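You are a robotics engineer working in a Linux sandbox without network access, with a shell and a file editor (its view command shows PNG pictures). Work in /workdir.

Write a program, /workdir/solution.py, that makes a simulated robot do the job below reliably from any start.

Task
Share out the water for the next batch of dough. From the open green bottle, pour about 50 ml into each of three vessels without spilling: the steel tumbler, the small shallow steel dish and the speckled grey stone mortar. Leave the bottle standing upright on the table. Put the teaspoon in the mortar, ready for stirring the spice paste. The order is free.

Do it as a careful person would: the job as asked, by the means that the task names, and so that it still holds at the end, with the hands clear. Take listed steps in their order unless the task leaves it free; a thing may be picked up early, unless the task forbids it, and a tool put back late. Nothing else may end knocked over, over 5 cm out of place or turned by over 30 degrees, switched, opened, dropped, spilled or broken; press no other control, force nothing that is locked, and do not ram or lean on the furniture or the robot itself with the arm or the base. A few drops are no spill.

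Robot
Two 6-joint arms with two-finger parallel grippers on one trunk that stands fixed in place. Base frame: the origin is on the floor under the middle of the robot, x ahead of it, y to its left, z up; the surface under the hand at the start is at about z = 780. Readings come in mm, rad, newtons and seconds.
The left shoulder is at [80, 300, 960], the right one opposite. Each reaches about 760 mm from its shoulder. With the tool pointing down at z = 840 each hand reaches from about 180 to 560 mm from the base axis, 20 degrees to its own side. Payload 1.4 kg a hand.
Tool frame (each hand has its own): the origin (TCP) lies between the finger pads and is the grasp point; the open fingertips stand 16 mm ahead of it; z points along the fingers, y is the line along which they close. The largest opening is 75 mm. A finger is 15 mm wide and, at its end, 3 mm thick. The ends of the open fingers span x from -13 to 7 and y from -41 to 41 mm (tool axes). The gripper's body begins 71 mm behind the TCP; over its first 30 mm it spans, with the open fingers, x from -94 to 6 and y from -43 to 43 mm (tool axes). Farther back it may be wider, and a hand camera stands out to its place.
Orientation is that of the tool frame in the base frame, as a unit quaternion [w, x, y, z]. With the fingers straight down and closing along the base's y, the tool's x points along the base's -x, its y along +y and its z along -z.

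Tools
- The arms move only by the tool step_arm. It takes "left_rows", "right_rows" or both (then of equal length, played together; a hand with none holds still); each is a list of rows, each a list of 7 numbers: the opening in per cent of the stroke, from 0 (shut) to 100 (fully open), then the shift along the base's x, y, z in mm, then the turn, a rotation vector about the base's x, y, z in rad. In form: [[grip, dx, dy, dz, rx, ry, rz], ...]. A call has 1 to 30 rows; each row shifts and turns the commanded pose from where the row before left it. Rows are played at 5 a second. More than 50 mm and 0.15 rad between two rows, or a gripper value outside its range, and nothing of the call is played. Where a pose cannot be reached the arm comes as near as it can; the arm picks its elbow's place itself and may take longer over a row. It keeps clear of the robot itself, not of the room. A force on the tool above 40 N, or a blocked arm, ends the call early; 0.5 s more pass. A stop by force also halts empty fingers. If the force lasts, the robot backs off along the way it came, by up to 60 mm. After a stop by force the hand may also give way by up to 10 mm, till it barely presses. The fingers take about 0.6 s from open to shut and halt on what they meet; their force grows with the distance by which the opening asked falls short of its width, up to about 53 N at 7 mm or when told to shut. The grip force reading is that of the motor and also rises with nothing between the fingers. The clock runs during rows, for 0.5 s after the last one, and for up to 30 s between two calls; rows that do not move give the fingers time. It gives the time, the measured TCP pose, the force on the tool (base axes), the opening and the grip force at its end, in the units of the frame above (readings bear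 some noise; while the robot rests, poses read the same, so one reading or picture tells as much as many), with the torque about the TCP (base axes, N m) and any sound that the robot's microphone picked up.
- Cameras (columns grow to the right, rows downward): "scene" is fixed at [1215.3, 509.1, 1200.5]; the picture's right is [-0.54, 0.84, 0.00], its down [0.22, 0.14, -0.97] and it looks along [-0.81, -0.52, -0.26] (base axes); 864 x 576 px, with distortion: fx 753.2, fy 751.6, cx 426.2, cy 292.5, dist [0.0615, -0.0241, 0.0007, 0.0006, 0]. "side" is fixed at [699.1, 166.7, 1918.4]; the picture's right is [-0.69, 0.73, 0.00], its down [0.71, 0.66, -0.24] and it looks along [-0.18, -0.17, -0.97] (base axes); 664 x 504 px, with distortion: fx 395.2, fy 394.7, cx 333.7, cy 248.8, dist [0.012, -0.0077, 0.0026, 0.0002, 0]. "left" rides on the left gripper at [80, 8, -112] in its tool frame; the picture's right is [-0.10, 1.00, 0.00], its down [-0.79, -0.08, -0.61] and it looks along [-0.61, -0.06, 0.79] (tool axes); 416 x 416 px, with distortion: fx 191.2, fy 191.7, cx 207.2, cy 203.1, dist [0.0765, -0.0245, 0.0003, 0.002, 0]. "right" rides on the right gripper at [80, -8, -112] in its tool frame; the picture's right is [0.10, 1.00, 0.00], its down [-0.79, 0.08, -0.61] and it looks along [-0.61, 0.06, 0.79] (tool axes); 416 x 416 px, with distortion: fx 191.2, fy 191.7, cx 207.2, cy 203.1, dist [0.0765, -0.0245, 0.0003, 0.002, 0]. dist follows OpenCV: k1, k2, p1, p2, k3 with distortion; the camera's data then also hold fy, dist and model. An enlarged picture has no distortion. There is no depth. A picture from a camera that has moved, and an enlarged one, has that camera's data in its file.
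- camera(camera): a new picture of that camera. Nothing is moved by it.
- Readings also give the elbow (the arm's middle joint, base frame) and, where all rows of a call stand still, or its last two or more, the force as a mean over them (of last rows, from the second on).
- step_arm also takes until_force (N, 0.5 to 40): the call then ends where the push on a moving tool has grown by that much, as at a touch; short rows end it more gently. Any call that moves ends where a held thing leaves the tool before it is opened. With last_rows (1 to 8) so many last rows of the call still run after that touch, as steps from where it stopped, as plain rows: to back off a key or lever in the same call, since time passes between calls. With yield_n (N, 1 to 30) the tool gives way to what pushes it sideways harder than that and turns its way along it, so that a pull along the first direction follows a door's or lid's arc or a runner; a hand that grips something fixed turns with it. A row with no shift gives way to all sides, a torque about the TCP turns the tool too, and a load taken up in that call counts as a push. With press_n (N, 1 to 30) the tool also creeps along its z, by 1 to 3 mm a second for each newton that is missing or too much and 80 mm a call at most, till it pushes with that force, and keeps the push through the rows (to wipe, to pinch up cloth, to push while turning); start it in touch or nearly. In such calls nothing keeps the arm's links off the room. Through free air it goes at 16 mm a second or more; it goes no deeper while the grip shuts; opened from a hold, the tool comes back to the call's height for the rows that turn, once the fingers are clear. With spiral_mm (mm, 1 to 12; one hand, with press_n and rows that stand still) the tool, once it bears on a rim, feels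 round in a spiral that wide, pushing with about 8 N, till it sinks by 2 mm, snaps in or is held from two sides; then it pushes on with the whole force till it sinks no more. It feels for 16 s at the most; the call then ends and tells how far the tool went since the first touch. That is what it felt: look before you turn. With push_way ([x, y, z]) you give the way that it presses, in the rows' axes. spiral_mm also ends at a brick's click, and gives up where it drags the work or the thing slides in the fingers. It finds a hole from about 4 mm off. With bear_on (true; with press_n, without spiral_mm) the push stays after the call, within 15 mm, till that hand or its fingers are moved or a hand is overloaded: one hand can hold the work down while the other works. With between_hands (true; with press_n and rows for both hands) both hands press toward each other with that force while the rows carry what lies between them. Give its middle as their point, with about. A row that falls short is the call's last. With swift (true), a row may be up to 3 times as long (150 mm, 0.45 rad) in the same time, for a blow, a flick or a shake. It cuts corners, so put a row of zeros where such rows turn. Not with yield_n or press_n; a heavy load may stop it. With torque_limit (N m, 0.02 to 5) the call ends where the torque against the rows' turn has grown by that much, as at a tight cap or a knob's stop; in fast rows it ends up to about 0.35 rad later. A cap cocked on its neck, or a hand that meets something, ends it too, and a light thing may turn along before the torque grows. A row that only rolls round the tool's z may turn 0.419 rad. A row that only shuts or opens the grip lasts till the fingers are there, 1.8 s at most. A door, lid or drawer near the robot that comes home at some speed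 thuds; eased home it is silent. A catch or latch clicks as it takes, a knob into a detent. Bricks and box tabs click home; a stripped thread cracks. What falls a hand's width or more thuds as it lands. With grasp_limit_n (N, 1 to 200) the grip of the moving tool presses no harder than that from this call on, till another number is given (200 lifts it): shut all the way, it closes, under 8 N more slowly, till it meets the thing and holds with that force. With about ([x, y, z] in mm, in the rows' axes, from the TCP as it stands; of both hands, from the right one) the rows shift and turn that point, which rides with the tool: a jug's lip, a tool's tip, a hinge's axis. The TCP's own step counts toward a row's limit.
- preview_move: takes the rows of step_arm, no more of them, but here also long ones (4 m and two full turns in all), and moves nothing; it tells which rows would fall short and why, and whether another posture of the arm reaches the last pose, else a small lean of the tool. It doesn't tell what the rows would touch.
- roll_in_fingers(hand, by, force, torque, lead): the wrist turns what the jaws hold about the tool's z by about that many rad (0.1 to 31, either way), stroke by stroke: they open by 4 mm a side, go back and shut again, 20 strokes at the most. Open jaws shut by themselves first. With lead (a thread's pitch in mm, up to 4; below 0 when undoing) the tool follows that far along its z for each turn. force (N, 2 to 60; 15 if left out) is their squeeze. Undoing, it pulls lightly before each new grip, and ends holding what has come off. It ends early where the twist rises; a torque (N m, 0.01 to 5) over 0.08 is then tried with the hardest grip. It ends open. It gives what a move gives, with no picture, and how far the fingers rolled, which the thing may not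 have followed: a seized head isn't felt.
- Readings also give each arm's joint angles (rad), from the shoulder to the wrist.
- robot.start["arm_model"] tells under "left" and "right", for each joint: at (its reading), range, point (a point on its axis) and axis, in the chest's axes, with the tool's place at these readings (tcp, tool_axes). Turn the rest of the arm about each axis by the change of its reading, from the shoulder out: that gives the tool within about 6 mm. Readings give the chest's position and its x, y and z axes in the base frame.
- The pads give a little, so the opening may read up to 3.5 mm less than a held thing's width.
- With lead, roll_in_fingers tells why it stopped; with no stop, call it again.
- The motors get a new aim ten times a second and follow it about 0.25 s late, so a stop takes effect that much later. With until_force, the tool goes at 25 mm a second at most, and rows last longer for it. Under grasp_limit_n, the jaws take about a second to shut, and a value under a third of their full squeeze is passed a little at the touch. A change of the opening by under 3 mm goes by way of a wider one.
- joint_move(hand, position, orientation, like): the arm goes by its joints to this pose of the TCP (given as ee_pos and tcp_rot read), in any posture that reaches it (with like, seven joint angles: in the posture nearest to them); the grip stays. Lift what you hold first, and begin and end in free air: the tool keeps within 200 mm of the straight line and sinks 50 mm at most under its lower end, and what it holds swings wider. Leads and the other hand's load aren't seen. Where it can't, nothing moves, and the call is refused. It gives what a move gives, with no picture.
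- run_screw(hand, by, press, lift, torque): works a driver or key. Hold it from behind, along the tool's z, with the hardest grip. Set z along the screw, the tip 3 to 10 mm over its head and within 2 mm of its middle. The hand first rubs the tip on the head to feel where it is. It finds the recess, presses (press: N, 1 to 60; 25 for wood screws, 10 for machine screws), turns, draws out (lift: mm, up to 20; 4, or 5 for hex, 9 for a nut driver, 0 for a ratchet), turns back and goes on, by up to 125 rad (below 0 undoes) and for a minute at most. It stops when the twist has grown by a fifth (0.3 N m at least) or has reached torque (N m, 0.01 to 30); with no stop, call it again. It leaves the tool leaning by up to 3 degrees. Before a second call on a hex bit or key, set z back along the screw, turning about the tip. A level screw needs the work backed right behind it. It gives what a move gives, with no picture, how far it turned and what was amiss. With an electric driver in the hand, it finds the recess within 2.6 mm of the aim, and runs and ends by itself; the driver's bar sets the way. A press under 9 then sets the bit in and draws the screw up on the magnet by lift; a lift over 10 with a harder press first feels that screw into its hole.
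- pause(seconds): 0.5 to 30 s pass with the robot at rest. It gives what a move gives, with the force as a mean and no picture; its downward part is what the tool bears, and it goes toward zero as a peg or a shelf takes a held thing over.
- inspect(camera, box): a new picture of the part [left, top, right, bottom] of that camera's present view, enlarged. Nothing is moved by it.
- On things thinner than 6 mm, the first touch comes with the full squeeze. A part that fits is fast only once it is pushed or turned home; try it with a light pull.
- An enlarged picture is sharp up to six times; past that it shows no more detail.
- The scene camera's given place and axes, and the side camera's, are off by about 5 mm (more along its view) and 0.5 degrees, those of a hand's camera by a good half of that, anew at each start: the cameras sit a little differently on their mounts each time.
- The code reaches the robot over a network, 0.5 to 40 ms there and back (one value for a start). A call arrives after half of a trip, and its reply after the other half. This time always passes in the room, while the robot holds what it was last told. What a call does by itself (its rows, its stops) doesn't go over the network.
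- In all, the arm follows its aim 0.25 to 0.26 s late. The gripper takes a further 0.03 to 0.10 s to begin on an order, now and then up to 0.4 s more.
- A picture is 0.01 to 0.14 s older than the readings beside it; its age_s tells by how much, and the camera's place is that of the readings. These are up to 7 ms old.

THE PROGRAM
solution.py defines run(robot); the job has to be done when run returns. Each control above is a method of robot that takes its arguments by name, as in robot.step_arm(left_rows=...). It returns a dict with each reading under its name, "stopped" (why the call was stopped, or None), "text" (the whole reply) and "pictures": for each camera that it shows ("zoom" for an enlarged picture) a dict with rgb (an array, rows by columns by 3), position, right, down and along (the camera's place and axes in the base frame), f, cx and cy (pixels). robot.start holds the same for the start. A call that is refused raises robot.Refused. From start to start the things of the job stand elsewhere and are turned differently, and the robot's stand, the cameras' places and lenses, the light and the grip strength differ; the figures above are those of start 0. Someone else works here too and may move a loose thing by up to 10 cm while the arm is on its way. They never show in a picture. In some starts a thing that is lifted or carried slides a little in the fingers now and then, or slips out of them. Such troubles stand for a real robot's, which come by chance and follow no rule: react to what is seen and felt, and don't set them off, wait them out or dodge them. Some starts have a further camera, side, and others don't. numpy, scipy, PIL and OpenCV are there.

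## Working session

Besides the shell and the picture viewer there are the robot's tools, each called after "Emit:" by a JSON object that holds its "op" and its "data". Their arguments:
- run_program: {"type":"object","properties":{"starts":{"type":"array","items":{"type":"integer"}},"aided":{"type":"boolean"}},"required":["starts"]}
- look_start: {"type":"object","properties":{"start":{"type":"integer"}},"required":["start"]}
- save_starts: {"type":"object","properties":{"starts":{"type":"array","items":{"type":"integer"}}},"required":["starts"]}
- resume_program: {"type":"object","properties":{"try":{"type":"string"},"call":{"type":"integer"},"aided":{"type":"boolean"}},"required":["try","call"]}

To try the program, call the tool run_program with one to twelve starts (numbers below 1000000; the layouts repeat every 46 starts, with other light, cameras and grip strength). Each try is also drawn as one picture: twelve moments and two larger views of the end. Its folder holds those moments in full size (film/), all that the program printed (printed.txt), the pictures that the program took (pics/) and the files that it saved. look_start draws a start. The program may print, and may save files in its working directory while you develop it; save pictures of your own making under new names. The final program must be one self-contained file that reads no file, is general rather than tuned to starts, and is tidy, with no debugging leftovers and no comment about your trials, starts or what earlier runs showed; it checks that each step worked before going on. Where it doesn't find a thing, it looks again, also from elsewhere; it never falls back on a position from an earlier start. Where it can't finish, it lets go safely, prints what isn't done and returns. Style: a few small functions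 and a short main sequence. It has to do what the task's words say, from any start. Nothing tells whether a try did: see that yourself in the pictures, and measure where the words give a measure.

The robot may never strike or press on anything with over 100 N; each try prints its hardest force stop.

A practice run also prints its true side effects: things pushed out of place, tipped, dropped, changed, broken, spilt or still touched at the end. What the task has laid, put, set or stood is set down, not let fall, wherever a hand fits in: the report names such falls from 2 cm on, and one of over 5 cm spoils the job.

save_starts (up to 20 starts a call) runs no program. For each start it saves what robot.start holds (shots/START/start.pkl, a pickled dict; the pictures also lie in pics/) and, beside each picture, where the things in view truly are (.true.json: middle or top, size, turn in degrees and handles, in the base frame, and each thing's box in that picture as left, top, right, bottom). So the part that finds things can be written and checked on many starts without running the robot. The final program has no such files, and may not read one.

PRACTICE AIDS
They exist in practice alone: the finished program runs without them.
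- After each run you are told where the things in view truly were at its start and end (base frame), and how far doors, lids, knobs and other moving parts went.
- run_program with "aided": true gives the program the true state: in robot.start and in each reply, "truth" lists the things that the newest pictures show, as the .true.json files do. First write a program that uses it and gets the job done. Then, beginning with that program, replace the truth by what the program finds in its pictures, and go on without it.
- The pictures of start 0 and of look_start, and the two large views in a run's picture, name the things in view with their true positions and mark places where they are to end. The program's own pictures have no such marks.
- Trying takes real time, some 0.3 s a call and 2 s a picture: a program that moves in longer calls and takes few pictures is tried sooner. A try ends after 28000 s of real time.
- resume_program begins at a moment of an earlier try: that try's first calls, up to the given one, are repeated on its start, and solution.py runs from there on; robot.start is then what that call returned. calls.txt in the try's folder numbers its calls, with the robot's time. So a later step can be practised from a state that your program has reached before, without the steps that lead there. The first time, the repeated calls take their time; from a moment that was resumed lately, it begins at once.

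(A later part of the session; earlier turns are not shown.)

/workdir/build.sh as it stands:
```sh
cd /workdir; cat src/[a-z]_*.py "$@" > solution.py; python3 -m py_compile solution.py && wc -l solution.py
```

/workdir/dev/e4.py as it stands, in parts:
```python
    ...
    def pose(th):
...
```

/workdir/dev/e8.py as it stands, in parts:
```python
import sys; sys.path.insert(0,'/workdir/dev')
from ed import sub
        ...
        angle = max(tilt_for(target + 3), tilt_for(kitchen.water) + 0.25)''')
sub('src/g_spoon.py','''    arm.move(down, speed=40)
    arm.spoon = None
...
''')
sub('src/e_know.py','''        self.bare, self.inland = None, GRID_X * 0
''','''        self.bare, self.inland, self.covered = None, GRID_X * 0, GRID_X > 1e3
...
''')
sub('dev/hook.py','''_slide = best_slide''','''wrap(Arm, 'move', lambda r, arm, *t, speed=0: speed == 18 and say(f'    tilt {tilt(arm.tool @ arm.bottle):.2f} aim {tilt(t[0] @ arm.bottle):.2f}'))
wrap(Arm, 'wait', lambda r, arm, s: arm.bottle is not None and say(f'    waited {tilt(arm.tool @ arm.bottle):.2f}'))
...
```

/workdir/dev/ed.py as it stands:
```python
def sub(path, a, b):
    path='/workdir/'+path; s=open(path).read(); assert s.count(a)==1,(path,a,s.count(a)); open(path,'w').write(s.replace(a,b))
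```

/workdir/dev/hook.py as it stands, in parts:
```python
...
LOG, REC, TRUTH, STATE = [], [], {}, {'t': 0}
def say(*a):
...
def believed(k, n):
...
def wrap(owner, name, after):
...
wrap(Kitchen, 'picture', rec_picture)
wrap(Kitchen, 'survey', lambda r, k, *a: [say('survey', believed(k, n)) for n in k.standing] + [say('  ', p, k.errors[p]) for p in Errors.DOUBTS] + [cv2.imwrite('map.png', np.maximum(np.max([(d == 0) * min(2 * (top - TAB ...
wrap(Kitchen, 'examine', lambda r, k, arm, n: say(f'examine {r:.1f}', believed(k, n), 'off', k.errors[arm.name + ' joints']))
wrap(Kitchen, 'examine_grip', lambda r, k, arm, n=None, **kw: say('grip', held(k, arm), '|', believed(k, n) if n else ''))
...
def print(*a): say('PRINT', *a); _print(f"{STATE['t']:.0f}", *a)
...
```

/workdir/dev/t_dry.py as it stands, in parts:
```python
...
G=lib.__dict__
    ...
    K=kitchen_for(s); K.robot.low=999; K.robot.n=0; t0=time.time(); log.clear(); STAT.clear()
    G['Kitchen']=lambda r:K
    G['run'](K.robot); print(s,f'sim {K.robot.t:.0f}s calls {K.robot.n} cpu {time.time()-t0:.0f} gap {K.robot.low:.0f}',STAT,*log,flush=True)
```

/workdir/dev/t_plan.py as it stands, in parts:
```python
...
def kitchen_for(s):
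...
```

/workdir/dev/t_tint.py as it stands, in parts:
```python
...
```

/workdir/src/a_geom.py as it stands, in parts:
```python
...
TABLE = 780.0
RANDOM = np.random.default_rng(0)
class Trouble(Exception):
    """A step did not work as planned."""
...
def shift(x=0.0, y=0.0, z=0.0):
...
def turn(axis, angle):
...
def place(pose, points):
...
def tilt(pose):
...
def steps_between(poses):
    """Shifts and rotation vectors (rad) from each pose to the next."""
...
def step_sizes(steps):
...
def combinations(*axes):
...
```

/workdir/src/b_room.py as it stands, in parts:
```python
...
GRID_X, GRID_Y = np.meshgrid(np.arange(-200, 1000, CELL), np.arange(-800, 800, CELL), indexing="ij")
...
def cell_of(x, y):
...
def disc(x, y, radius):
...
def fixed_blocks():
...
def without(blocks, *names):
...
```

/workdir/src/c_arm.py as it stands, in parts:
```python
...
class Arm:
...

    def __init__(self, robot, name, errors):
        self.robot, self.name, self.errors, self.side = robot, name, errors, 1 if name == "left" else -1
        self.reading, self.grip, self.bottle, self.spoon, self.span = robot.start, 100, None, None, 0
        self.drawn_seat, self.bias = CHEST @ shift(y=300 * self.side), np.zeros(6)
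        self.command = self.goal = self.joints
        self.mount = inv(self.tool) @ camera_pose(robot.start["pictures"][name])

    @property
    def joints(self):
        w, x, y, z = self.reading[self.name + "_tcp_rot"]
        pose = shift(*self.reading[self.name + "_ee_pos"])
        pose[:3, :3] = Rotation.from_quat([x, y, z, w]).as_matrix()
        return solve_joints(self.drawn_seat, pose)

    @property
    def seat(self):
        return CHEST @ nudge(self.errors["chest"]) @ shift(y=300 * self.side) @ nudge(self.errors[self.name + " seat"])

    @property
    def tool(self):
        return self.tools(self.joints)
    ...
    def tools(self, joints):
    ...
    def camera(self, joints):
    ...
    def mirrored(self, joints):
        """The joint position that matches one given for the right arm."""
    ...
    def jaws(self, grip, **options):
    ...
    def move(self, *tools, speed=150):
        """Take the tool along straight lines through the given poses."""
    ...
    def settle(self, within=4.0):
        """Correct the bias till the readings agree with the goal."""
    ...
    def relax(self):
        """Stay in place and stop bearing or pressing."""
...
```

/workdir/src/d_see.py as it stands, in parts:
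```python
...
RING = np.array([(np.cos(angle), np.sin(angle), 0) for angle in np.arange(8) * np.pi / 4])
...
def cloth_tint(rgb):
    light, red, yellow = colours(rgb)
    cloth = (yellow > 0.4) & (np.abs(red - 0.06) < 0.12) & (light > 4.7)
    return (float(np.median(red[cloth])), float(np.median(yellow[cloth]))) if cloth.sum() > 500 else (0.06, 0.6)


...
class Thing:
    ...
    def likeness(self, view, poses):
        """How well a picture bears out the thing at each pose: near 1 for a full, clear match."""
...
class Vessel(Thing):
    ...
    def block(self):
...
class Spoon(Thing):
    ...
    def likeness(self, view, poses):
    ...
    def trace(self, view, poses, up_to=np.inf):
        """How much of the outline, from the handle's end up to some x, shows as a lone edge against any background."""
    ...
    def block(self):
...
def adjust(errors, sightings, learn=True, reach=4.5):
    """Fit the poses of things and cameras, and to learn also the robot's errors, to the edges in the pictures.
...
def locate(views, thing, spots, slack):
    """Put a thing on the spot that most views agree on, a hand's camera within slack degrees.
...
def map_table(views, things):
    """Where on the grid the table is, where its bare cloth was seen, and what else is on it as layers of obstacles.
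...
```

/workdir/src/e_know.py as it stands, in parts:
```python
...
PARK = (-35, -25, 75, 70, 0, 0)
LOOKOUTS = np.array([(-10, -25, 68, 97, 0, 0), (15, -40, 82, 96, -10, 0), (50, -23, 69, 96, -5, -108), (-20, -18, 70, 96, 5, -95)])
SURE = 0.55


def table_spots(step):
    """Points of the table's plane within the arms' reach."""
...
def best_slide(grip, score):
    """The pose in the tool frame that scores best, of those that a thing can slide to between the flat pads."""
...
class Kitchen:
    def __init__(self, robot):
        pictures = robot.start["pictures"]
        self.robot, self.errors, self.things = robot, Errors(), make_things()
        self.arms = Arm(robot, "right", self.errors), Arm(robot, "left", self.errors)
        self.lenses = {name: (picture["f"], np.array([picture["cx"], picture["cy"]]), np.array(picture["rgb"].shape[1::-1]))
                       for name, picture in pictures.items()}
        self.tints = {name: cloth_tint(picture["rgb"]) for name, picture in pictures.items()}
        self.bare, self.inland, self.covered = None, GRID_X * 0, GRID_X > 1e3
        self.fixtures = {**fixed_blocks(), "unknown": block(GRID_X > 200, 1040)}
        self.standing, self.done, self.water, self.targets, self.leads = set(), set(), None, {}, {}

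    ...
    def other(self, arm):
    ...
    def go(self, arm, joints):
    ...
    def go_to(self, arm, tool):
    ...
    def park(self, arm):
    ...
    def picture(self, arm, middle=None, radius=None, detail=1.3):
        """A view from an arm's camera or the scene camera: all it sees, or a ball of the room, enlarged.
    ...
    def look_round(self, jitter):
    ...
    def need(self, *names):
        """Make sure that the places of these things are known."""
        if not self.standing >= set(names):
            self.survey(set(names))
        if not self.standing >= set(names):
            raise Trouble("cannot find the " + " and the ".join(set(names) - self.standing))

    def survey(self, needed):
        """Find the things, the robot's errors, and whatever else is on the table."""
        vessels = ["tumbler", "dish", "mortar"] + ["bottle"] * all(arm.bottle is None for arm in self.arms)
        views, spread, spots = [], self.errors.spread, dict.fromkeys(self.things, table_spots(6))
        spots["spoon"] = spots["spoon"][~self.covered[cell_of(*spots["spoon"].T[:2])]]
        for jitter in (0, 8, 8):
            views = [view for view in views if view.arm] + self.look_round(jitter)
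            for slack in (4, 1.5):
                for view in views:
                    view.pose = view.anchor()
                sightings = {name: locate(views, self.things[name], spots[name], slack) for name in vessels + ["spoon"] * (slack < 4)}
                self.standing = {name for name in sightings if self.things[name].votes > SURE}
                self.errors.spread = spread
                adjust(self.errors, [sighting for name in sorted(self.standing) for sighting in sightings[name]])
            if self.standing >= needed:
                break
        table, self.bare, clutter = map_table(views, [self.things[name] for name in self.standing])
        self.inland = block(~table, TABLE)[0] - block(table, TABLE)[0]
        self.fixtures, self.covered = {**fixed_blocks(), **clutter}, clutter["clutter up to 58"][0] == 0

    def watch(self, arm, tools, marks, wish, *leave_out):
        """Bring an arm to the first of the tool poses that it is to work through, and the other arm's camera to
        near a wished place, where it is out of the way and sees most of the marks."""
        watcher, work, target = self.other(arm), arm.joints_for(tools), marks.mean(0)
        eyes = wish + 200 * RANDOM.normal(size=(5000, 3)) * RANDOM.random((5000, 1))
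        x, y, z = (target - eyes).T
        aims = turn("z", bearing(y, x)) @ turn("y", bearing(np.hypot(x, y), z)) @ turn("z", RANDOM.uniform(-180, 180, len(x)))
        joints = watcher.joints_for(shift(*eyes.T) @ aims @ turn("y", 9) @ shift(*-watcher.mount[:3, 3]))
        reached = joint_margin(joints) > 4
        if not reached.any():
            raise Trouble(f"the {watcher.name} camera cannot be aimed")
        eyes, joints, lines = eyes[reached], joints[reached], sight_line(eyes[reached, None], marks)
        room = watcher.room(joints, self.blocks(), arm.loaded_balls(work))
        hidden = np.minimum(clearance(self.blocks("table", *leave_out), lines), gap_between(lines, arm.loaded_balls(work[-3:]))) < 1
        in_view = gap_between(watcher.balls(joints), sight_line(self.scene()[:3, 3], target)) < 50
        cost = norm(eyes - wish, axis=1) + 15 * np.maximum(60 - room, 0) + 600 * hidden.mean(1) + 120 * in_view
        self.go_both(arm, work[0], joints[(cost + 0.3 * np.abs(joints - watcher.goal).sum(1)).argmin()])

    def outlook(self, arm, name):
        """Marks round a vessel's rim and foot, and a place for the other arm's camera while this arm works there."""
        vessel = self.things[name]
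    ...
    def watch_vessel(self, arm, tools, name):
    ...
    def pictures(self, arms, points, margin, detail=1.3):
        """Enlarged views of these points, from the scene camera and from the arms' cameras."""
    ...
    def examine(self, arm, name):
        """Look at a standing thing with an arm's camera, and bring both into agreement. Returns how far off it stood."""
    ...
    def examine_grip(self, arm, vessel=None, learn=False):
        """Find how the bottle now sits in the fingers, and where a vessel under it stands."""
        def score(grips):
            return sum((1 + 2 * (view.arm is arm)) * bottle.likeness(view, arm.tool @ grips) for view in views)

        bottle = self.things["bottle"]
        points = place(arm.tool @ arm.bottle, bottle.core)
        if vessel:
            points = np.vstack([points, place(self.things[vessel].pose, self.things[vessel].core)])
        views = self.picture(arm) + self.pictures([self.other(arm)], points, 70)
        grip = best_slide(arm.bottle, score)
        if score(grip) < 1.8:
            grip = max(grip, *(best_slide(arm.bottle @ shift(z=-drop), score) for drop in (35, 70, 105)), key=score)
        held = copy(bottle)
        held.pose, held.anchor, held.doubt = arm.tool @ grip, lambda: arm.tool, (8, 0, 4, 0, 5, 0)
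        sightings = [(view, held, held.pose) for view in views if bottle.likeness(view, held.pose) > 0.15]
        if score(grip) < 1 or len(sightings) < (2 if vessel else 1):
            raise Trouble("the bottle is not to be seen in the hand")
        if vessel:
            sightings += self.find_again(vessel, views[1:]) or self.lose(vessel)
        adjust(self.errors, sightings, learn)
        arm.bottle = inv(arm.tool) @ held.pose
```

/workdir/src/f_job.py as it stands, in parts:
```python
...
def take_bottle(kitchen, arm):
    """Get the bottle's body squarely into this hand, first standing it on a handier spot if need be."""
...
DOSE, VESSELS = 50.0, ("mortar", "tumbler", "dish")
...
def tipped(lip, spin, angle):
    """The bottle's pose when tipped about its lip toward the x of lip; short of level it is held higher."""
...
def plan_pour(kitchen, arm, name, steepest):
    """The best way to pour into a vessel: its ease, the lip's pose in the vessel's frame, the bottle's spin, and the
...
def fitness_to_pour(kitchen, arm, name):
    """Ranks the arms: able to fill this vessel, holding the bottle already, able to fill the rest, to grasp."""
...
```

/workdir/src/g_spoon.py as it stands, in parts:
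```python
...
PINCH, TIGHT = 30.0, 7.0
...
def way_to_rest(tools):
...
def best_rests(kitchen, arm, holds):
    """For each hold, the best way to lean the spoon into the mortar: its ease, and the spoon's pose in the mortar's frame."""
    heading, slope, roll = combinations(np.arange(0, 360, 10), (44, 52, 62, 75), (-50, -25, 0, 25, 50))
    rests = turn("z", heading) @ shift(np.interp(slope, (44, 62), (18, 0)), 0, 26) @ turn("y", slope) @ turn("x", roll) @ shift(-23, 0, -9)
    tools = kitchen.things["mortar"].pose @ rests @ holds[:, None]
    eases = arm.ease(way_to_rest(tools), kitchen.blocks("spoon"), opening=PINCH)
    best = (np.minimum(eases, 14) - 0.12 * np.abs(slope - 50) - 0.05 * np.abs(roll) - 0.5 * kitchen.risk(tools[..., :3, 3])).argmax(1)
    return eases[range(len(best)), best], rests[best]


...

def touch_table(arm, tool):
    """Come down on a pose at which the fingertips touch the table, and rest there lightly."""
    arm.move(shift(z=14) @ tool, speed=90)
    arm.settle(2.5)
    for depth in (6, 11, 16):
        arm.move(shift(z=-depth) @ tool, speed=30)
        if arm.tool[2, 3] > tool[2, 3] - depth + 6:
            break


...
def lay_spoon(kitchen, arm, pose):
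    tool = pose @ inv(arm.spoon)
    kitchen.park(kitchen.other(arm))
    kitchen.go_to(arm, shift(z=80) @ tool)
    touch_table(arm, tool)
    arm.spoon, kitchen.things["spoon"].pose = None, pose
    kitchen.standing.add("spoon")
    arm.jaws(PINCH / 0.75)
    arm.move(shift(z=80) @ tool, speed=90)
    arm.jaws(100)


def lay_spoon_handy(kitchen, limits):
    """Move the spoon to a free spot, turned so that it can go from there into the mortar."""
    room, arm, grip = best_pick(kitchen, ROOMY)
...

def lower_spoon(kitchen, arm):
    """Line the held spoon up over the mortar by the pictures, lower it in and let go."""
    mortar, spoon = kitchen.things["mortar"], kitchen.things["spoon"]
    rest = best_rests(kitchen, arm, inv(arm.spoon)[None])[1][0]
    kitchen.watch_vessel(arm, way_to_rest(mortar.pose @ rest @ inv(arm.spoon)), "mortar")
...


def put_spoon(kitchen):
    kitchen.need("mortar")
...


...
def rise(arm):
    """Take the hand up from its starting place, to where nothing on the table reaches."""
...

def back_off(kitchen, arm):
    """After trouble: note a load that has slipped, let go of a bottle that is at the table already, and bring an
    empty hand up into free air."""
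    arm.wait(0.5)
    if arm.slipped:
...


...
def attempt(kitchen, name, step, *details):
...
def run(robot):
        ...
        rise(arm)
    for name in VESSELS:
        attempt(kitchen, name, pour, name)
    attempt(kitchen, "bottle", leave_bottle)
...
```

View /workdir/v/m.png

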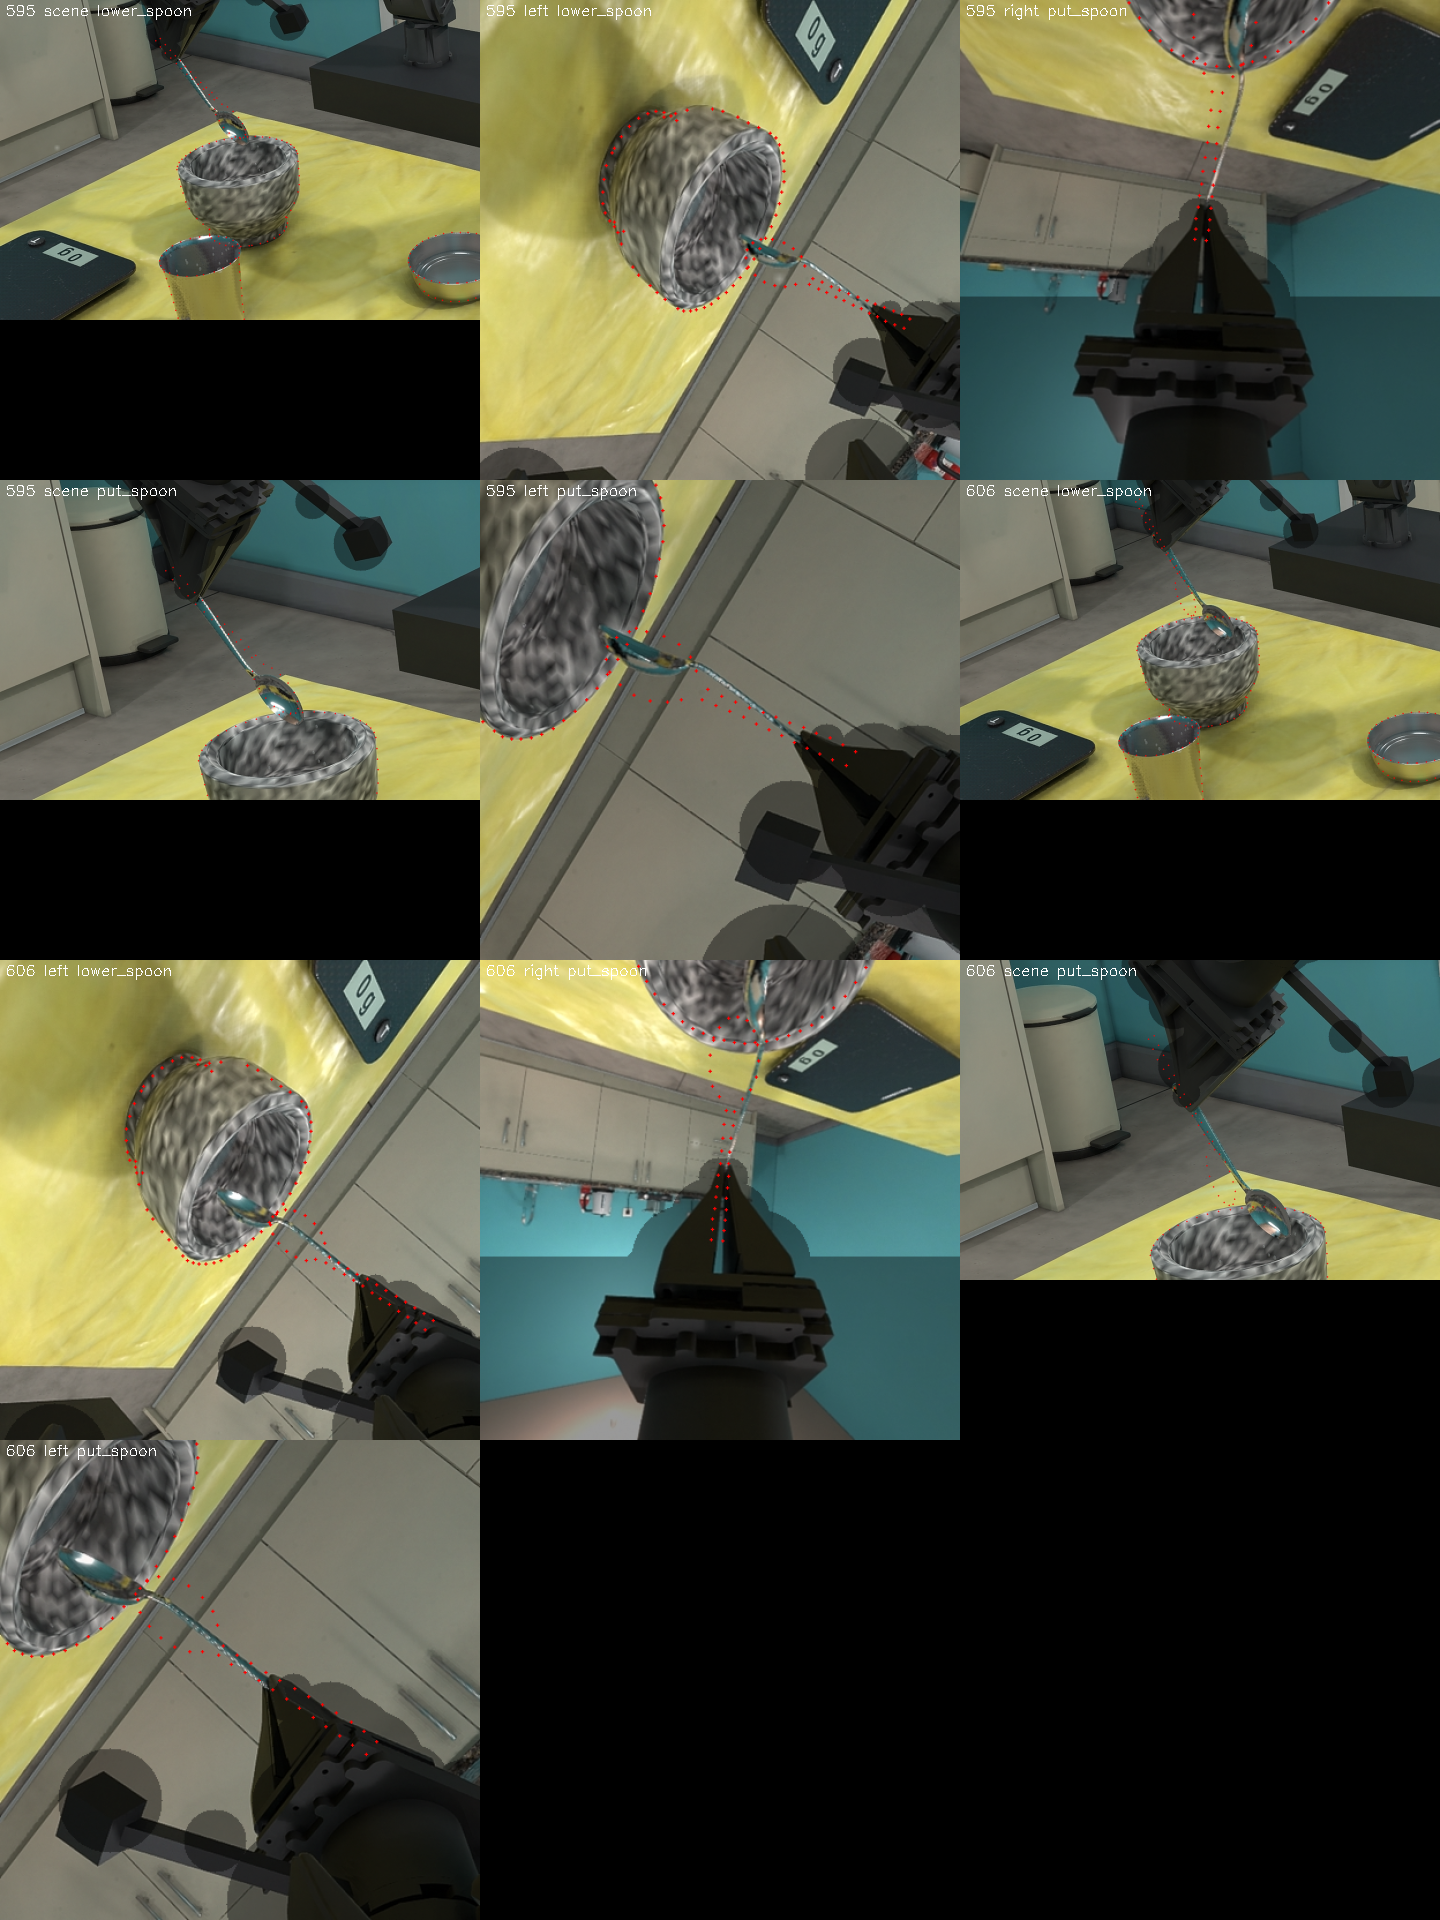

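```bash
cd /workdir && sed -n '/lift_spoon right 64/,/in mortar/p' runs/013_start2/log.txt | cut -c1-165; cat dev/t_creep.py | head -30; ls runs
```

```text
340 lift_spoon right 64
346   settle r [271.9  43.1 804.8] err(tool) [1.4 0.2 1.6] [0. 0. 0.] bias [ 0.1  0.9  0.3 -1.1 -0.4 -0.4]
349   jaws r 40.0 29.9 [279.9  49.7 795.8] err(tool) [-9.9 -9.1 -1.9] [ 1.6 -1.6 -1.6] bias [ 0.1  0.9  0.3 -1.1 -0.4 -0.4] call 262
351   jaws r 100 74.6 [270.1  41.1 862.1] err(tool) [8.7 2.3 6.6] [-0.5  0.5  0.2] bias [ 0.1  0.9  0.3 -1.1 -0.4 -0.4] call 264
358   settle r [262.5  90.7 874.2] err(tool) [-1.6  1.2  1.3] [-0.1  0.1 -0.5] bias [-0.1  1.  -0.6  0.   0.1 -0.1]
358 examine 22.6 spoon [282.2  39.5 787. ] tilt 0.0 yaw -64 votes 0.85 true [289.0, 41.0, 787.0] yaw -63.0 tilt 18 z [776.0, 799.0] off [ 0.1  0.1 -0.1  1.8  1.7  2.
361   settle r [263.5  80.9 847.9] err(tool) [ 0.6 -1.4  2.6] [-0.2  0.2 -0. ] bias [-0.1 -0.2 -0.1 -0.   0.  -0.6]
361 examine 2.4 spoon [280.5  41.4 787. ] tilt 0.0 yaw -63 votes 0.88 true [289.0, 41.0, 787.0] yaw -63.0 tilt 18 z [776.0, 799.0] off [ 0.1  0.1 -0.1  1.9  1.7  2.7
364   jaws r 40.0 30.2 [262.2  79.5 848.6] err(tool) [1.1 0.3 2.1] [-0.2  0.3 -0.5] bias [-0.1 -0.2 -0.1 -0.   0.  -0.6] call 274
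367   settle r [259.9  82.7 810. ] err(tool) [-0.2 -0.2 -0.5] [ 0.1 -0.1 -0.2] bias [ 0.1  1.  -0.3  0.  -0.2 -0.3]
370   jaws r 0 7.6 [257.2  80.6 797.6] err(tool) [ 0.5  3.3 -8.1] [-0.6  0.2 -0. ] bias [ 0.1  1.  -0.3  0.  -0.2 -0.3] call 279
372 lift_spoon right 33
385   settle r [ 782.6 -377.6 1011.9] err(tool) [ 1.8  3.4 -1. ] [-0.6  0.3 -0.2] bias [ 0.1  1.  -0.3  0.  -0.2 -0.3]
385 examine 3.4 mortar [ 778.9 -404.   823.8] tilt 0.0 votes 0.52 true [788.0, -402.0, 825.0] yaw 144.0 tilt 0 z [780.0, 870.0] off [0.  0.4 0.2 1.2 0.8 0.7]
385   slid by [1.4 1. ] -0.9 score [128. 149.]
388   settle r [ 785.9 -378.7 1015.9] err(tool) [-0.1  0.2 -1. ] [-0.2  0.2 -0. ] bias [ 0.1  2.  -3.   1.4 -0.2 -0.2]
392   settle r [ 787.2 -378.4  938. ] err(tool) [2.4 0.9 0.9] [0.1 0.1 0.1] bias [ 0.1 -0.5 -0.7 -0.4  0.  -0. ]
394   jaws r 40.0 29.8 [ 788.4 -378.7  937.2] err(tool) [-16.2  -3.6  -1. ] [ 0.6 -1.5 -0.4] bias [ 0.1 -0.5 -0.7 -0.4  0.  -0. ] call 296
398   jaws r 100 75.0 [ 753.8 -382.4 1031.6] err(tool) [-0.1  1.5  1.2] [ 0.4 -0.2  0.2] bias [ 0.1 -0.5 -0.7 -0.4  0.  -0. ] call 298
398 in mortar False true [816.0, -377.0, 857.0] yaw -131.0 tilt 50 z [799.0, 915.0] true [788.0, -402.0, 825.0] yaw 144.0 tilt 0 z [780.0, 870.0]
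from lib import *
for folder in sys.argv[1:]:
    R=load_rec(folder); print(folder)
    for k,r in enumerate(R):
        if r['by'][-1] in('gauge','aim_bottle') and r['name']=='scene':
            a=FakeHold(r); T=r['truth'][NAMES['bottle']]; side=1 if a.name=='left' else -1
            print(k,r['by'][-1][:5],a.name[0],'true centre in tool',place(inv(a.tool),[T['centre']])[0].round(1),'believed',place(a.bottle,[(0,0,127)])[0].round(1),'axis',np.degrees(a.bottle[1:3,2]).round(1),'tilt',T['tilt'],round(tilt(a.tool@a.bottle),1),'gravity in tool',-a.tool[2,:3].round(1),joints_for(side,a.tool).round())
003_start0
004_start22
005_start4
006_start35
007_start35
008_start1
008_start17
008_start18
008_start2
008_start29
008_start6
009_start0
009_start1
009_start10
009_start11
009_start2
009_start3
009_start4
009_start5
009_start6
009_start7
009_start8
009_start9
010_start0
010_start1
010_start3
010_start35
011_start0
011_start3
011_start46
011_start47
012_start1
012_start2
012_start35
012_start46
013_start17
013_start18
013_start2
013_start28
013_start3
013_start33
013_start35
013_start46
014_start10
014_start12
014_start13
014_start19
014_start23
014_start24
014_start31
014_start4
014_start5
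014_start6
014_start7
014_start9
```

```bash
cd /workdir && cp -r src src_old3 && cat > dev/e9.py <<'EOF'
import sys; sys.path.insert(0,'/workdir/dev')
from ed import sub
sub('src/d_see.py','''    cloth = (yellow > 0.4) & (np.abs(red - 0.06) < 0.12) & (light > 4.7)
''','''    cloth = (yellow > 0.28) & (np.abs(red - 0.03) < 0.24) & (light > 4.7)
''')
sub('src/e_know.py','''        self.bare, self.inland, self.covered = None, GRID_X * 0, GRID_X > 1e3
''','''        self.bare, self.open, self.inland = None, None, GRID_X * 0
''')
sub('src/e_know.py','''        if not self.standing >= set(names):
            self.survey(set(names))
        if not self.standing >= set(names):
''','''        if not self.standing >= set(names) - {"spoon"}:
            self.survey(set(names) - {"spoon"})
        if "spoon" in set(names) - self.standing:
            self.seek_spoon()
        if not self.standing >= set(names):
''')
s=open('/workdir/src/e_know.py').read()
a=s.index('    def survey('); b=s.index('    def watch(')
s=s[:a]+'''    def survey(self, needed):
        """Find the vessels, the robot's errors, and whatever else is on the table."""
        vessels = ["tumbler", "dish", "mortar"] + ["bottle"] * all(arm.bottle is None for arm in self.arms)
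        views, spots, spread = [], table_spots(6), self.errors.spread
        for jitter in (0, 8, 8):
            views = [view for view in views if view.arm] + self.look_round(jitter)
            for slack in (4, 1.5):
                for view in views:
                    view.pose = view.anchor()
                sightings = {name: locate(views, self.things[name], spots, slack) for name in vessels}
                found = [name for name in vessels if self.things[name].votes > SURE]
                self.errors.spread = spread
                adjust(self.errors, [sighting for name in found for sighting in sightings[name]])
            self.standing = self.standing & {"spoon"} | set(found)
            if self.standing >= needed:
                break
        table, self.bare, clutter = map_table(views, [self.things[name] for name in self.standing])
        low, _, tall, *_ = (distance == 0 for distance, _ in clutter.values())
        bulky = ndimage.binary_dilation(tall | ndimage.binary_opening(low, iterations=6), iterations=5)
        self.open = ndimage.binary_dilation(table, iterations=3) & ~ndimage.binary_fill_holes(bulky)
        self.inland = block(~table, TABLE)[0] - block(table, TABLE)[0]
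        self.fixtures = {**fixed_blocks(), **clutter}

    def look_down(self, point, radius):
        """Views of a patch of the table, with the nearer hand's camera over it."""
        idle, marks = self.arms[int(point[1] < 0)], point + radius * RING
        self.watch(idle, idle.tools(idle.mirrored(PARK))[None], marks, point + [0, 0, 220 + radius], off_axis=24)
        return self.pictures([self.other(idle)], marks, 60)

    def seek_spoon(self):
        """Look at one patch of the open cloth after another, and then closely at whatever may be the spoon."""
        spoon, spots = self.things["spoon"], table_spots(6)
        spots = spots[self.open[cell_of(spots[:, 0], spots[:, 1])]]
        for patch in PATCHES if spoon.pose is None else [spoon.pose[:3, 3], *PATCHES]:
            views = self.look_down(patch, 160)
            if locate(views, spoon, spots, 2):
                views += self.look_down(place(spoon.pose, spoon.points).mean(0), 70)
                sightings = locate(views, spoon, spots, 2)
                if spoon.votes > SURE:
                    adjust(self.errors, sightings)
                    self.standing.add("spoon")
                    self.fixtures = {name: block((distance == 0) & (spoon.block()[0] > 20), top) if "clutter" in name else (distance, top)
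                                     for name, (distance, top) in without(self.fixtures, "spoon somewhere").items()}
                    return

'''+s[b:]
open('/workdir/src/e_know.py','w').write(s)
sub('src/e_know.py','''SURE = 0.55
''','''PATCHES = np.array([(x, y, TABLE) for x in (340, 580) for y in (-350, -120, 120, 350)])
SURE = 0.55
''')
sub('src/e_know.py','''    def watch(self, arm, tools, marks, wish, *leave_out):
        """Bring an arm to the first of the tool poses that it is to work through, and the other arm's camera to
        near a wished place, where it is out of the way and sees most of the marks."""''','''    def watch(self, arm, tools, marks, wish, *leave_out, off_axis=9):
        """Bring an arm to the first of the tool poses that it is to work through, and the other arm's camera to
        near a wished place, where it is out of the way and sees most of the marks, a little above its own fingers."""''')
sub('src/e_know.py','''turn("y", 9) @ shift(*-watcher''','''turn("y", off_axis) @ shift(*-watcher''')
sub('src/e_know.py','''if bottle.likeness(view, held.pose) > 0.15]
        if score(grip) < 1 or len(sightings) < (2 if vessel else 1):''','''if bottle.likeness(view, held.pose) > 0.1]
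        if score(grip) < (1 if len(sightings) > 1 else 1.4):''')

sub('src/c_arm.py','''    @property
    def loaded(self):''','''    @property
    def push(self):
        return self.reading[self.name + "_force"][2]

    @property
    def loaded(self):''')
sub('src/g_spoon.py','''    for depth in (6, 11, 16):
        arm.move(shift(z=-depth) @ tool, speed=30)
        if arm.tool[2, 3] > tool[2, 3] - depth + 6:
            break
''','''    arm.move(shift(z=5) @ tool, speed=30)
    free = arm.push
    for depth in range(1, 17, 3):
        arm.move(shift(z=-depth) @ tool, speed=30)
        if arm.tool[2, 3] > tool[2, 3] - depth + 6 or abs(arm.push - free) > 14:
            break
''')
sub('src/g_spoon.py','''    touch_table(arm, tool)
    arm.spoon, kitchen''','''    touch_table(arm, tool)
    arm.relax()
    arm.spoon, kitchen''')
sub('src/g_spoon.py','''combinations(np.arange(0, 360, 10), (44, 52, 62, 75), (-50, -25, 0, 25, 50))''','''combinations(np.arange(0, 360, 15), (44, 52, 62, 75), np.arange(-120, 121, 30))''')
s=open('/workdir/src/g_spoon.py').read()
a=s.index('def lower_spoon('); b=s.index('def put_spoon(')
s=s[:a]+'''def examine_spoon(kitchen, arm):
    """Find how the spoon now sits in the fingers: it may have slid, or have rolled onto its edge as they shut."""
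    def score(grips):
        return sum(spoon.trace(view, arm.tool @ grips) for view in views)

    spoon, held, handle = kitchen.things["spoon"], arm.spoon, shift(-80, 0, 5) @ turn("y", -8)
    views = kitchen.picture(arm) + kitchen.pictures([kitchen.other(arm)], place(arm.tool @ held, spoon.points), 50)
    rolls = (0, -90, 90) if arm.opening < 5 else [0]
    arm.spoon = max((best_slide(held @ handle @ turn("x", roll) @ inv(handle), score) for roll in rolls), key=score)
    if step_sizes(steps_between(np.array([held, arm.spoon])))[0] > 35:
        raise Trouble("the spoon has shifted in the fingers")


def lower_spoon(kitchen, arm):
    """Line the held spoon up over the mortar by the pictures, lower it in and let go."""
    mortar = kitchen.things["mortar"]
    rest = best_rests(kitchen, arm, inv(arm.spoon)[None])[1][0]
    kitchen.watch_vessel(arm, way_to_rest(mortar.pose @ rest @ inv(arm.spoon)), "mortar")
    arm.settle()
    if kitchen.examine(kitchen.other(arm), "mortar") > 20:
        raise Trouble("the mortar has been moved")
    examine_spoon(kitchen, arm)
    above, down, away = way_to_rest(mortar.pose @ rest @ inv(arm.spoon))
    for tool in (above, shift(z=25) @ down):
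        arm.move(tool, speed=90)
        arm.settle(3)
    for depth in (2, 8, 14):
        arm.move(shift(z=-depth) @ down, speed=40)
        if arm.tool[2, 3] < down[2, 3] + 3:
            break
    arm.relax()
    arm.spoon = None
    arm.jaws(PINCH / 0.75)
    arm.move(away, above, speed=90)
    arm.jaws(100)
    kitchen.fixtures["spoon's handle"] = block(disc(*mortar.pose[:2, 3], 90), TABLE + 125)


'''+s[b:]
open('/workdir/src/g_spoon.py','w').write(s)
sub('src/g_spoon.py','''        arm.jaws(100)
        if arm.tool[2, 3] < TABLE + 280:
            back = arm.tool @ shift(z=-60)
            arm.move(back, shift(z=70) @ back, speed=90)
''','''        arm.jaws(100 if arm.tool[2, 3] > TABLE + 40 else PINCH / 0.75)
        if arm.tool[2, 3] < TABLE + 280:
            back = arm.tool @ shift(z=-60)
            arm.move(back, shift(z=70) @ back, speed=90)
        arm.jaws(100)
''')
sub('src/g_spoon.py','''                back_off(kitchen, arm)
''','''                back_off(kitchen, arm)
            if tries == 4:
                kitchen.survey(set())
''')
sub('src/g_spoon.py','''    for name in VESSELS:
        attempt(kitchen, name, pour, name)''','''    attempt(kitchen, "look round", Kitchen.need, *kitchen.things)
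    for name in VESSELS:
        attempt(kitchen, name, pour, name)''')
sub('dev/hook.py','''k.bare * 50)''','''k.bare * 40 + k.open * 30)''')
sub('dev/hook.py','''wrap(Kitchen, 'examine',''','''wrap(Kitchen, 'seek_spoon', lambda r, k: say('seek', believed(k, 'spoon') if 'spoon' in k.standing else None))
wrap(Kitchen, 'look_down', lambda r, k, p, radius: say('  look_down', p, radius, 'votes before', getattr(k.things['spoon'], 'votes', None)) or STATE['brief'].append('p' if radius > 100 else 'c'))
wrap(Arm, 'move', lambda r, arm, *t, speed=0: speed in (30, 40) and say(f'    z {arm.tool[2, 3]:.1f} lag {arm.tool[2, 3] - t[0][2, 3]:.1f} push {arm.push}'))
wrap(Kitchen, 'examine',''')
EOF
python3 dev/e9.py && python3 dev/t_tint.py && grep -n "def __init__" -A6 dev/t_plan.py | head -5; cat dev/t_plan.py | head -40
```

```text
1 [0.1  0.1  0.62 0.65 4.97 0.09 0.09 0.63 0.64 5.01 0.09 0.05 0.61 0.61 4.6 ]
36
[[-0.1  -0.11  0.46  0.45  4.97]
 [-0.01 -0.01  0.49  0.48  5.  ]
 [ 0.05  0.05  0.58  0.58  5.15]
 [ 0.1   0.1   0.65  0.66  5.3 ]
 [ 0.11  0.11  0.67  0.69  5.36]]
[[-0.08 -0.09  0.44  0.43  4.6 ]
 [ 0.01  0.01  0.51  0.52  4.98]
 [ 0.06  0.06  0.59  0.59  5.14]
 [ 0.1   0.1   0.64  0.65  5.29]
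 [ 0.15  0.15  0.66  0.68  5.41]]
from lib import *
def kitchen_for(s):
    k=Kitchen(Fake(s)); P=true_poses(s); T=truth(s)
    for n,p in P.items(): k.things[n].pose=p
    k.standing=set(P); k.fixtures=fixed_blocks()
    t=T.get('work table',dict(top=[780,300,780],size=[1760,1070],yaw=-90)); R=inv(shift(*t['top'])@turn('z',t['yaw'])); L=place(R,np.dstack([GRID_X,GRID_Y,GRID_X*0]))
    k.bare=(np.abs(L[...,0])<t['size'][0]/2)&(np.abs(L[...,1])<t['size'][1]/2)
    k.inland=block(~k.bare,0)[0]-block(k.bare,0)[0]
    for n,t in T.items():
        if n in NAMES.values() or 'foot_top_z' not in t or abs(t['foot_top_z'][0]-780)>6: continue
        L=place(inv(shift(*t['centre'])@turn('z',t['yaw'])),np.dstack([GRID_X,GRID_Y,GRID_X*0]))
        fp=np.hypot(L[...,0],L[...,1])<t['size'][0]/2 if 'bowl' in n else (np.abs(L[...,0])<t['size'][0]/2)&(np.abs(L[...,1])<t['size'][1]/2)
        if fp.any(): k.fixtures[n]=block(fp,t['foot_top_z'][1])
    return k
if __name__=='__main__':
  for s in range(36):
    k=kitchen_for(s); o=f'{s:2d} '; t0=time.time()
    for a in k.arms:
        o+=f'| {a.name[0]} body {grasp_ease(k,a,BODY):3.0f} neck {grasp_ease(k,a,NECK):3.0f} '
        for n,st in(('mortar',95),('tumbler',98),('dish',104)):
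            e,l,sp,_=plan_pour(k,a,n,st); o+=f'{n[0]} {e:3.0f}'+(f' h{l[2,3]-k.things[n].height:.0f} y{bearing(l[1,0],l[0,0]):.0f} s{sp} ' if e>0 else ' ')
    print(o,f'{time.time()-t0:.1f}')
```

```bash
cd /workdir && python3 - <<'EOF'
import sys; sys.path.insert(0,'dev')
from ed import sub
sub('src/g_spoon.py','[0] > 35:','[0] > 45:')
EOF
cat > dev/probe.py <<'EOF'

def pour(kitchen, name):
    if name == 'dish': return
    arm = max(kitchen.arms, key=lambda arm: fitness_to_pour(kitchen, arm, name))
    take_bottle(kitchen, arm)
    room, lip, spin, joints = plan_pour(kitchen, arm, name, 96)
    base = kitchen.things[name].pose @ lip
    def tool(angle): return shift(z=55) @ base @ shift(-6) @ turn("y", angle) @ shift(-15, 0, -254) @ turn("z", spin) @ inv(arm.bottle)
    kitchen.park(kitchen.other(arm))
    kitchen.go_to(arm, tipped(base, spin, 70.) @ inv(arm.bottle))
    arm.move(tool(84.), speed=90); arm.settle(3.5)
    for A, speed in ((1.2, 17), (3, 17), (3, 39), (3, 80), (1.5, 39), (3, 9)):
        res = []
        for k in range(7):
            target = 87 + 1.5 * RANDOM.random()
            arm.move(tool(target - A), speed=50)
            arm.move(tool(target), speed=speed)
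            res.append(tilt(arm.tool @ arm.bottle) - target)
        say('PROBE', name, spin, A, speed, ' '.join(f'{r:.2f}' for r in res))
    arm.move(tipped(base, spin, 70.) @ inv(arm.bottle))
EOF
sh build.sh dev/hook.py dev/probe.py; cat > dev/t_look.py <<'EOF'
from t_plan import *
for s in (0,5,7,12,23):
    k=kitchen_for(s); o=[]
    for a in k.arms: a.robot.r['stopped']=None; rise(a)
    Kitchen.pictures=lambda *a:[]
    for p,r in [(p,160) for p in PATCHES]+[(k.things['spoon'].pose[:3,3],70)]:
        k.look_down(p,r); a=k.arms[int(p[1]>=0)]; c=a.camera(a.joints); l=place(inv(c),[p])[0]
        o.append(f'{(c[:3,3]-p).astype(int)} {191*l[0]/l[2]:.0f},{191*l[1]/l[2]:.0f}')
    print(s,*o,sep=' | ')
EOF
python3 dev/t_look.py
```

```text
1570 solution.py
0 | [  0   0 380] -8,-47 | [-51 -75 467] -8,-47 | [  0   0 379] 8,-47 | [  0   0 379] 8,-47 | [ -5  -2 374] -8,-47 | [-11 -14 338] -8,-47 | [-18   7 357] 8,-47 | [-14  -9 367] 8,-47 | [  0   0 289] -8,-47
5 | [  0   0 380] -8,-47 | [  0   0 379] -8,-47 | [  0   0 379] 8,-47 | [  0   0 379] 8,-47 | [-17   4 374] -8,-47 | [-36 -23 334] -8,-47 | [-20  -6 355] 8,-47 | [-11   0 373] 8,-47 | [  0   0 289] -8,-47
7 | [  0 -19 375] -8,-47 | [-84 -22 459] -8,-47 | [ -1   0 381] 8,-47 | [  0   0 379] 8,-47 | [-15 -35 381] -8,-47 | [-28  22 337] -8,-47 | [-28  73 326] 8,-47 | [ -7  -2 381] 8,-47 | [  9   0 275] -8,-47
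12 | [  0   1 379] -8,-47 | [  0   0 380] -8,-47 | [  0   0 379] 8,-47 | [ -1   0 381] 8,-47 | [-15   8 378] -8,-47 | [-41  29 355] -8,-47 | [-20 -19 354] 8,-47 | [-18 -16 391] 8,-47 | [  0   1 288] -8,-47
23 | [ -5  43 376] -7,-47 | [ -85 -156  357] -7,-47 | [  1  -1 379] 8,-47 | [  0   0 377] 8,-47 | [ -8  14 379] -7,-47 | [-29 -14 374] -7,-47 | [-18  41 377] 8,-47 | [ -8  -6 379] 8,-47 | [ -3   2 292] -7,-47
```

```bash
cd /workdir && python3 - <<'EOF'
import sys; sys.path.insert(0,'dev')
from ed import sub
sub('src/e_know.py',', off_axis=24)',')')
sub('src/e_know.py',', off_axis=9)',')')
sub('src/e_know.py','turn("y", off_axis)','turn("y", 11)')
sub('src/e_know.py','[0, 0, 220 + radius]','[0, 0, 240 + radius]')
EOF
sh build.sh dev/hook.py dev/probe.py; python3 dev/t_dry.py 2 7 28
```

```text
1570 solution.pyTraceback (most recent call last):
  File "/workdir/dev/t_dry.py", line 47, in <module>
    G['run'](K.robot); print(s,f'sim {K.robot.t:.0f}s calls {K.robot.n} cpu {time.time()-t0:.0f} gap {K.robot.low:.0f}',STAT,*log,flush=True)
    ~~~~~~~~^^^^^^^^^
  File "/workdir/src/g_spoon.py", line 257, in run
    attempt(kitchen, "look round", Kitchen.need, *kitchen.things)
                                   ^^^^^^^^^^^^
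AttributeError: 'function' object has no attribute 'need'
```

```bash
cd /workdir && python3 - <<'EOF'
import sys; sys.path.insert(0,'dev')
from ed import sub
sub('dev/t_dry.py',"G['Kitchen']=lambda r:K","G['Kitchen']=lambda r:K; G['Kitchen'].need=Kitchen.need")
EOF
python3 dev/t_dry.py 2 7 28 18 33
```

```text
2 sim 262s calls 164 cpu 43 gap 60 {'bottle': (322, -45), 'spoon': (418, 48)} lift:r stand:r[415 127] lift_spoon:r lay_spoon_handy lift_spoon:r
7 sim 259s calls 138 cpu 31 gap 51 {'bottle': (322, 52), 'spoon': (242, 24)} lift:l stand:l[463 151] lift_spoon:r
28 sim 285s calls 181 cpu 40 gap 55 {'bottle': (376, -32), 'spoon': (237, 32)} lift:rN stand:r[ 464 -279] lift:r stand:r[560   8] lift_spoon:r lay_spoon_handy lift_spoon:r
18 sim 269s calls 164 cpu 38 gap 63 {'bottle': (322, 68), 'spoon': (246, 28)} lift:l stand:l[488 247] lift_spoon:r lay_spoon_handy lift_spoon:r
33 sim 230s calls 136 cpu 38 gap 94 {'bottle': (322, -48), 'spoon': (237, 24)} lift:r stand:r[ 656 -207] lift_spoon:r
```

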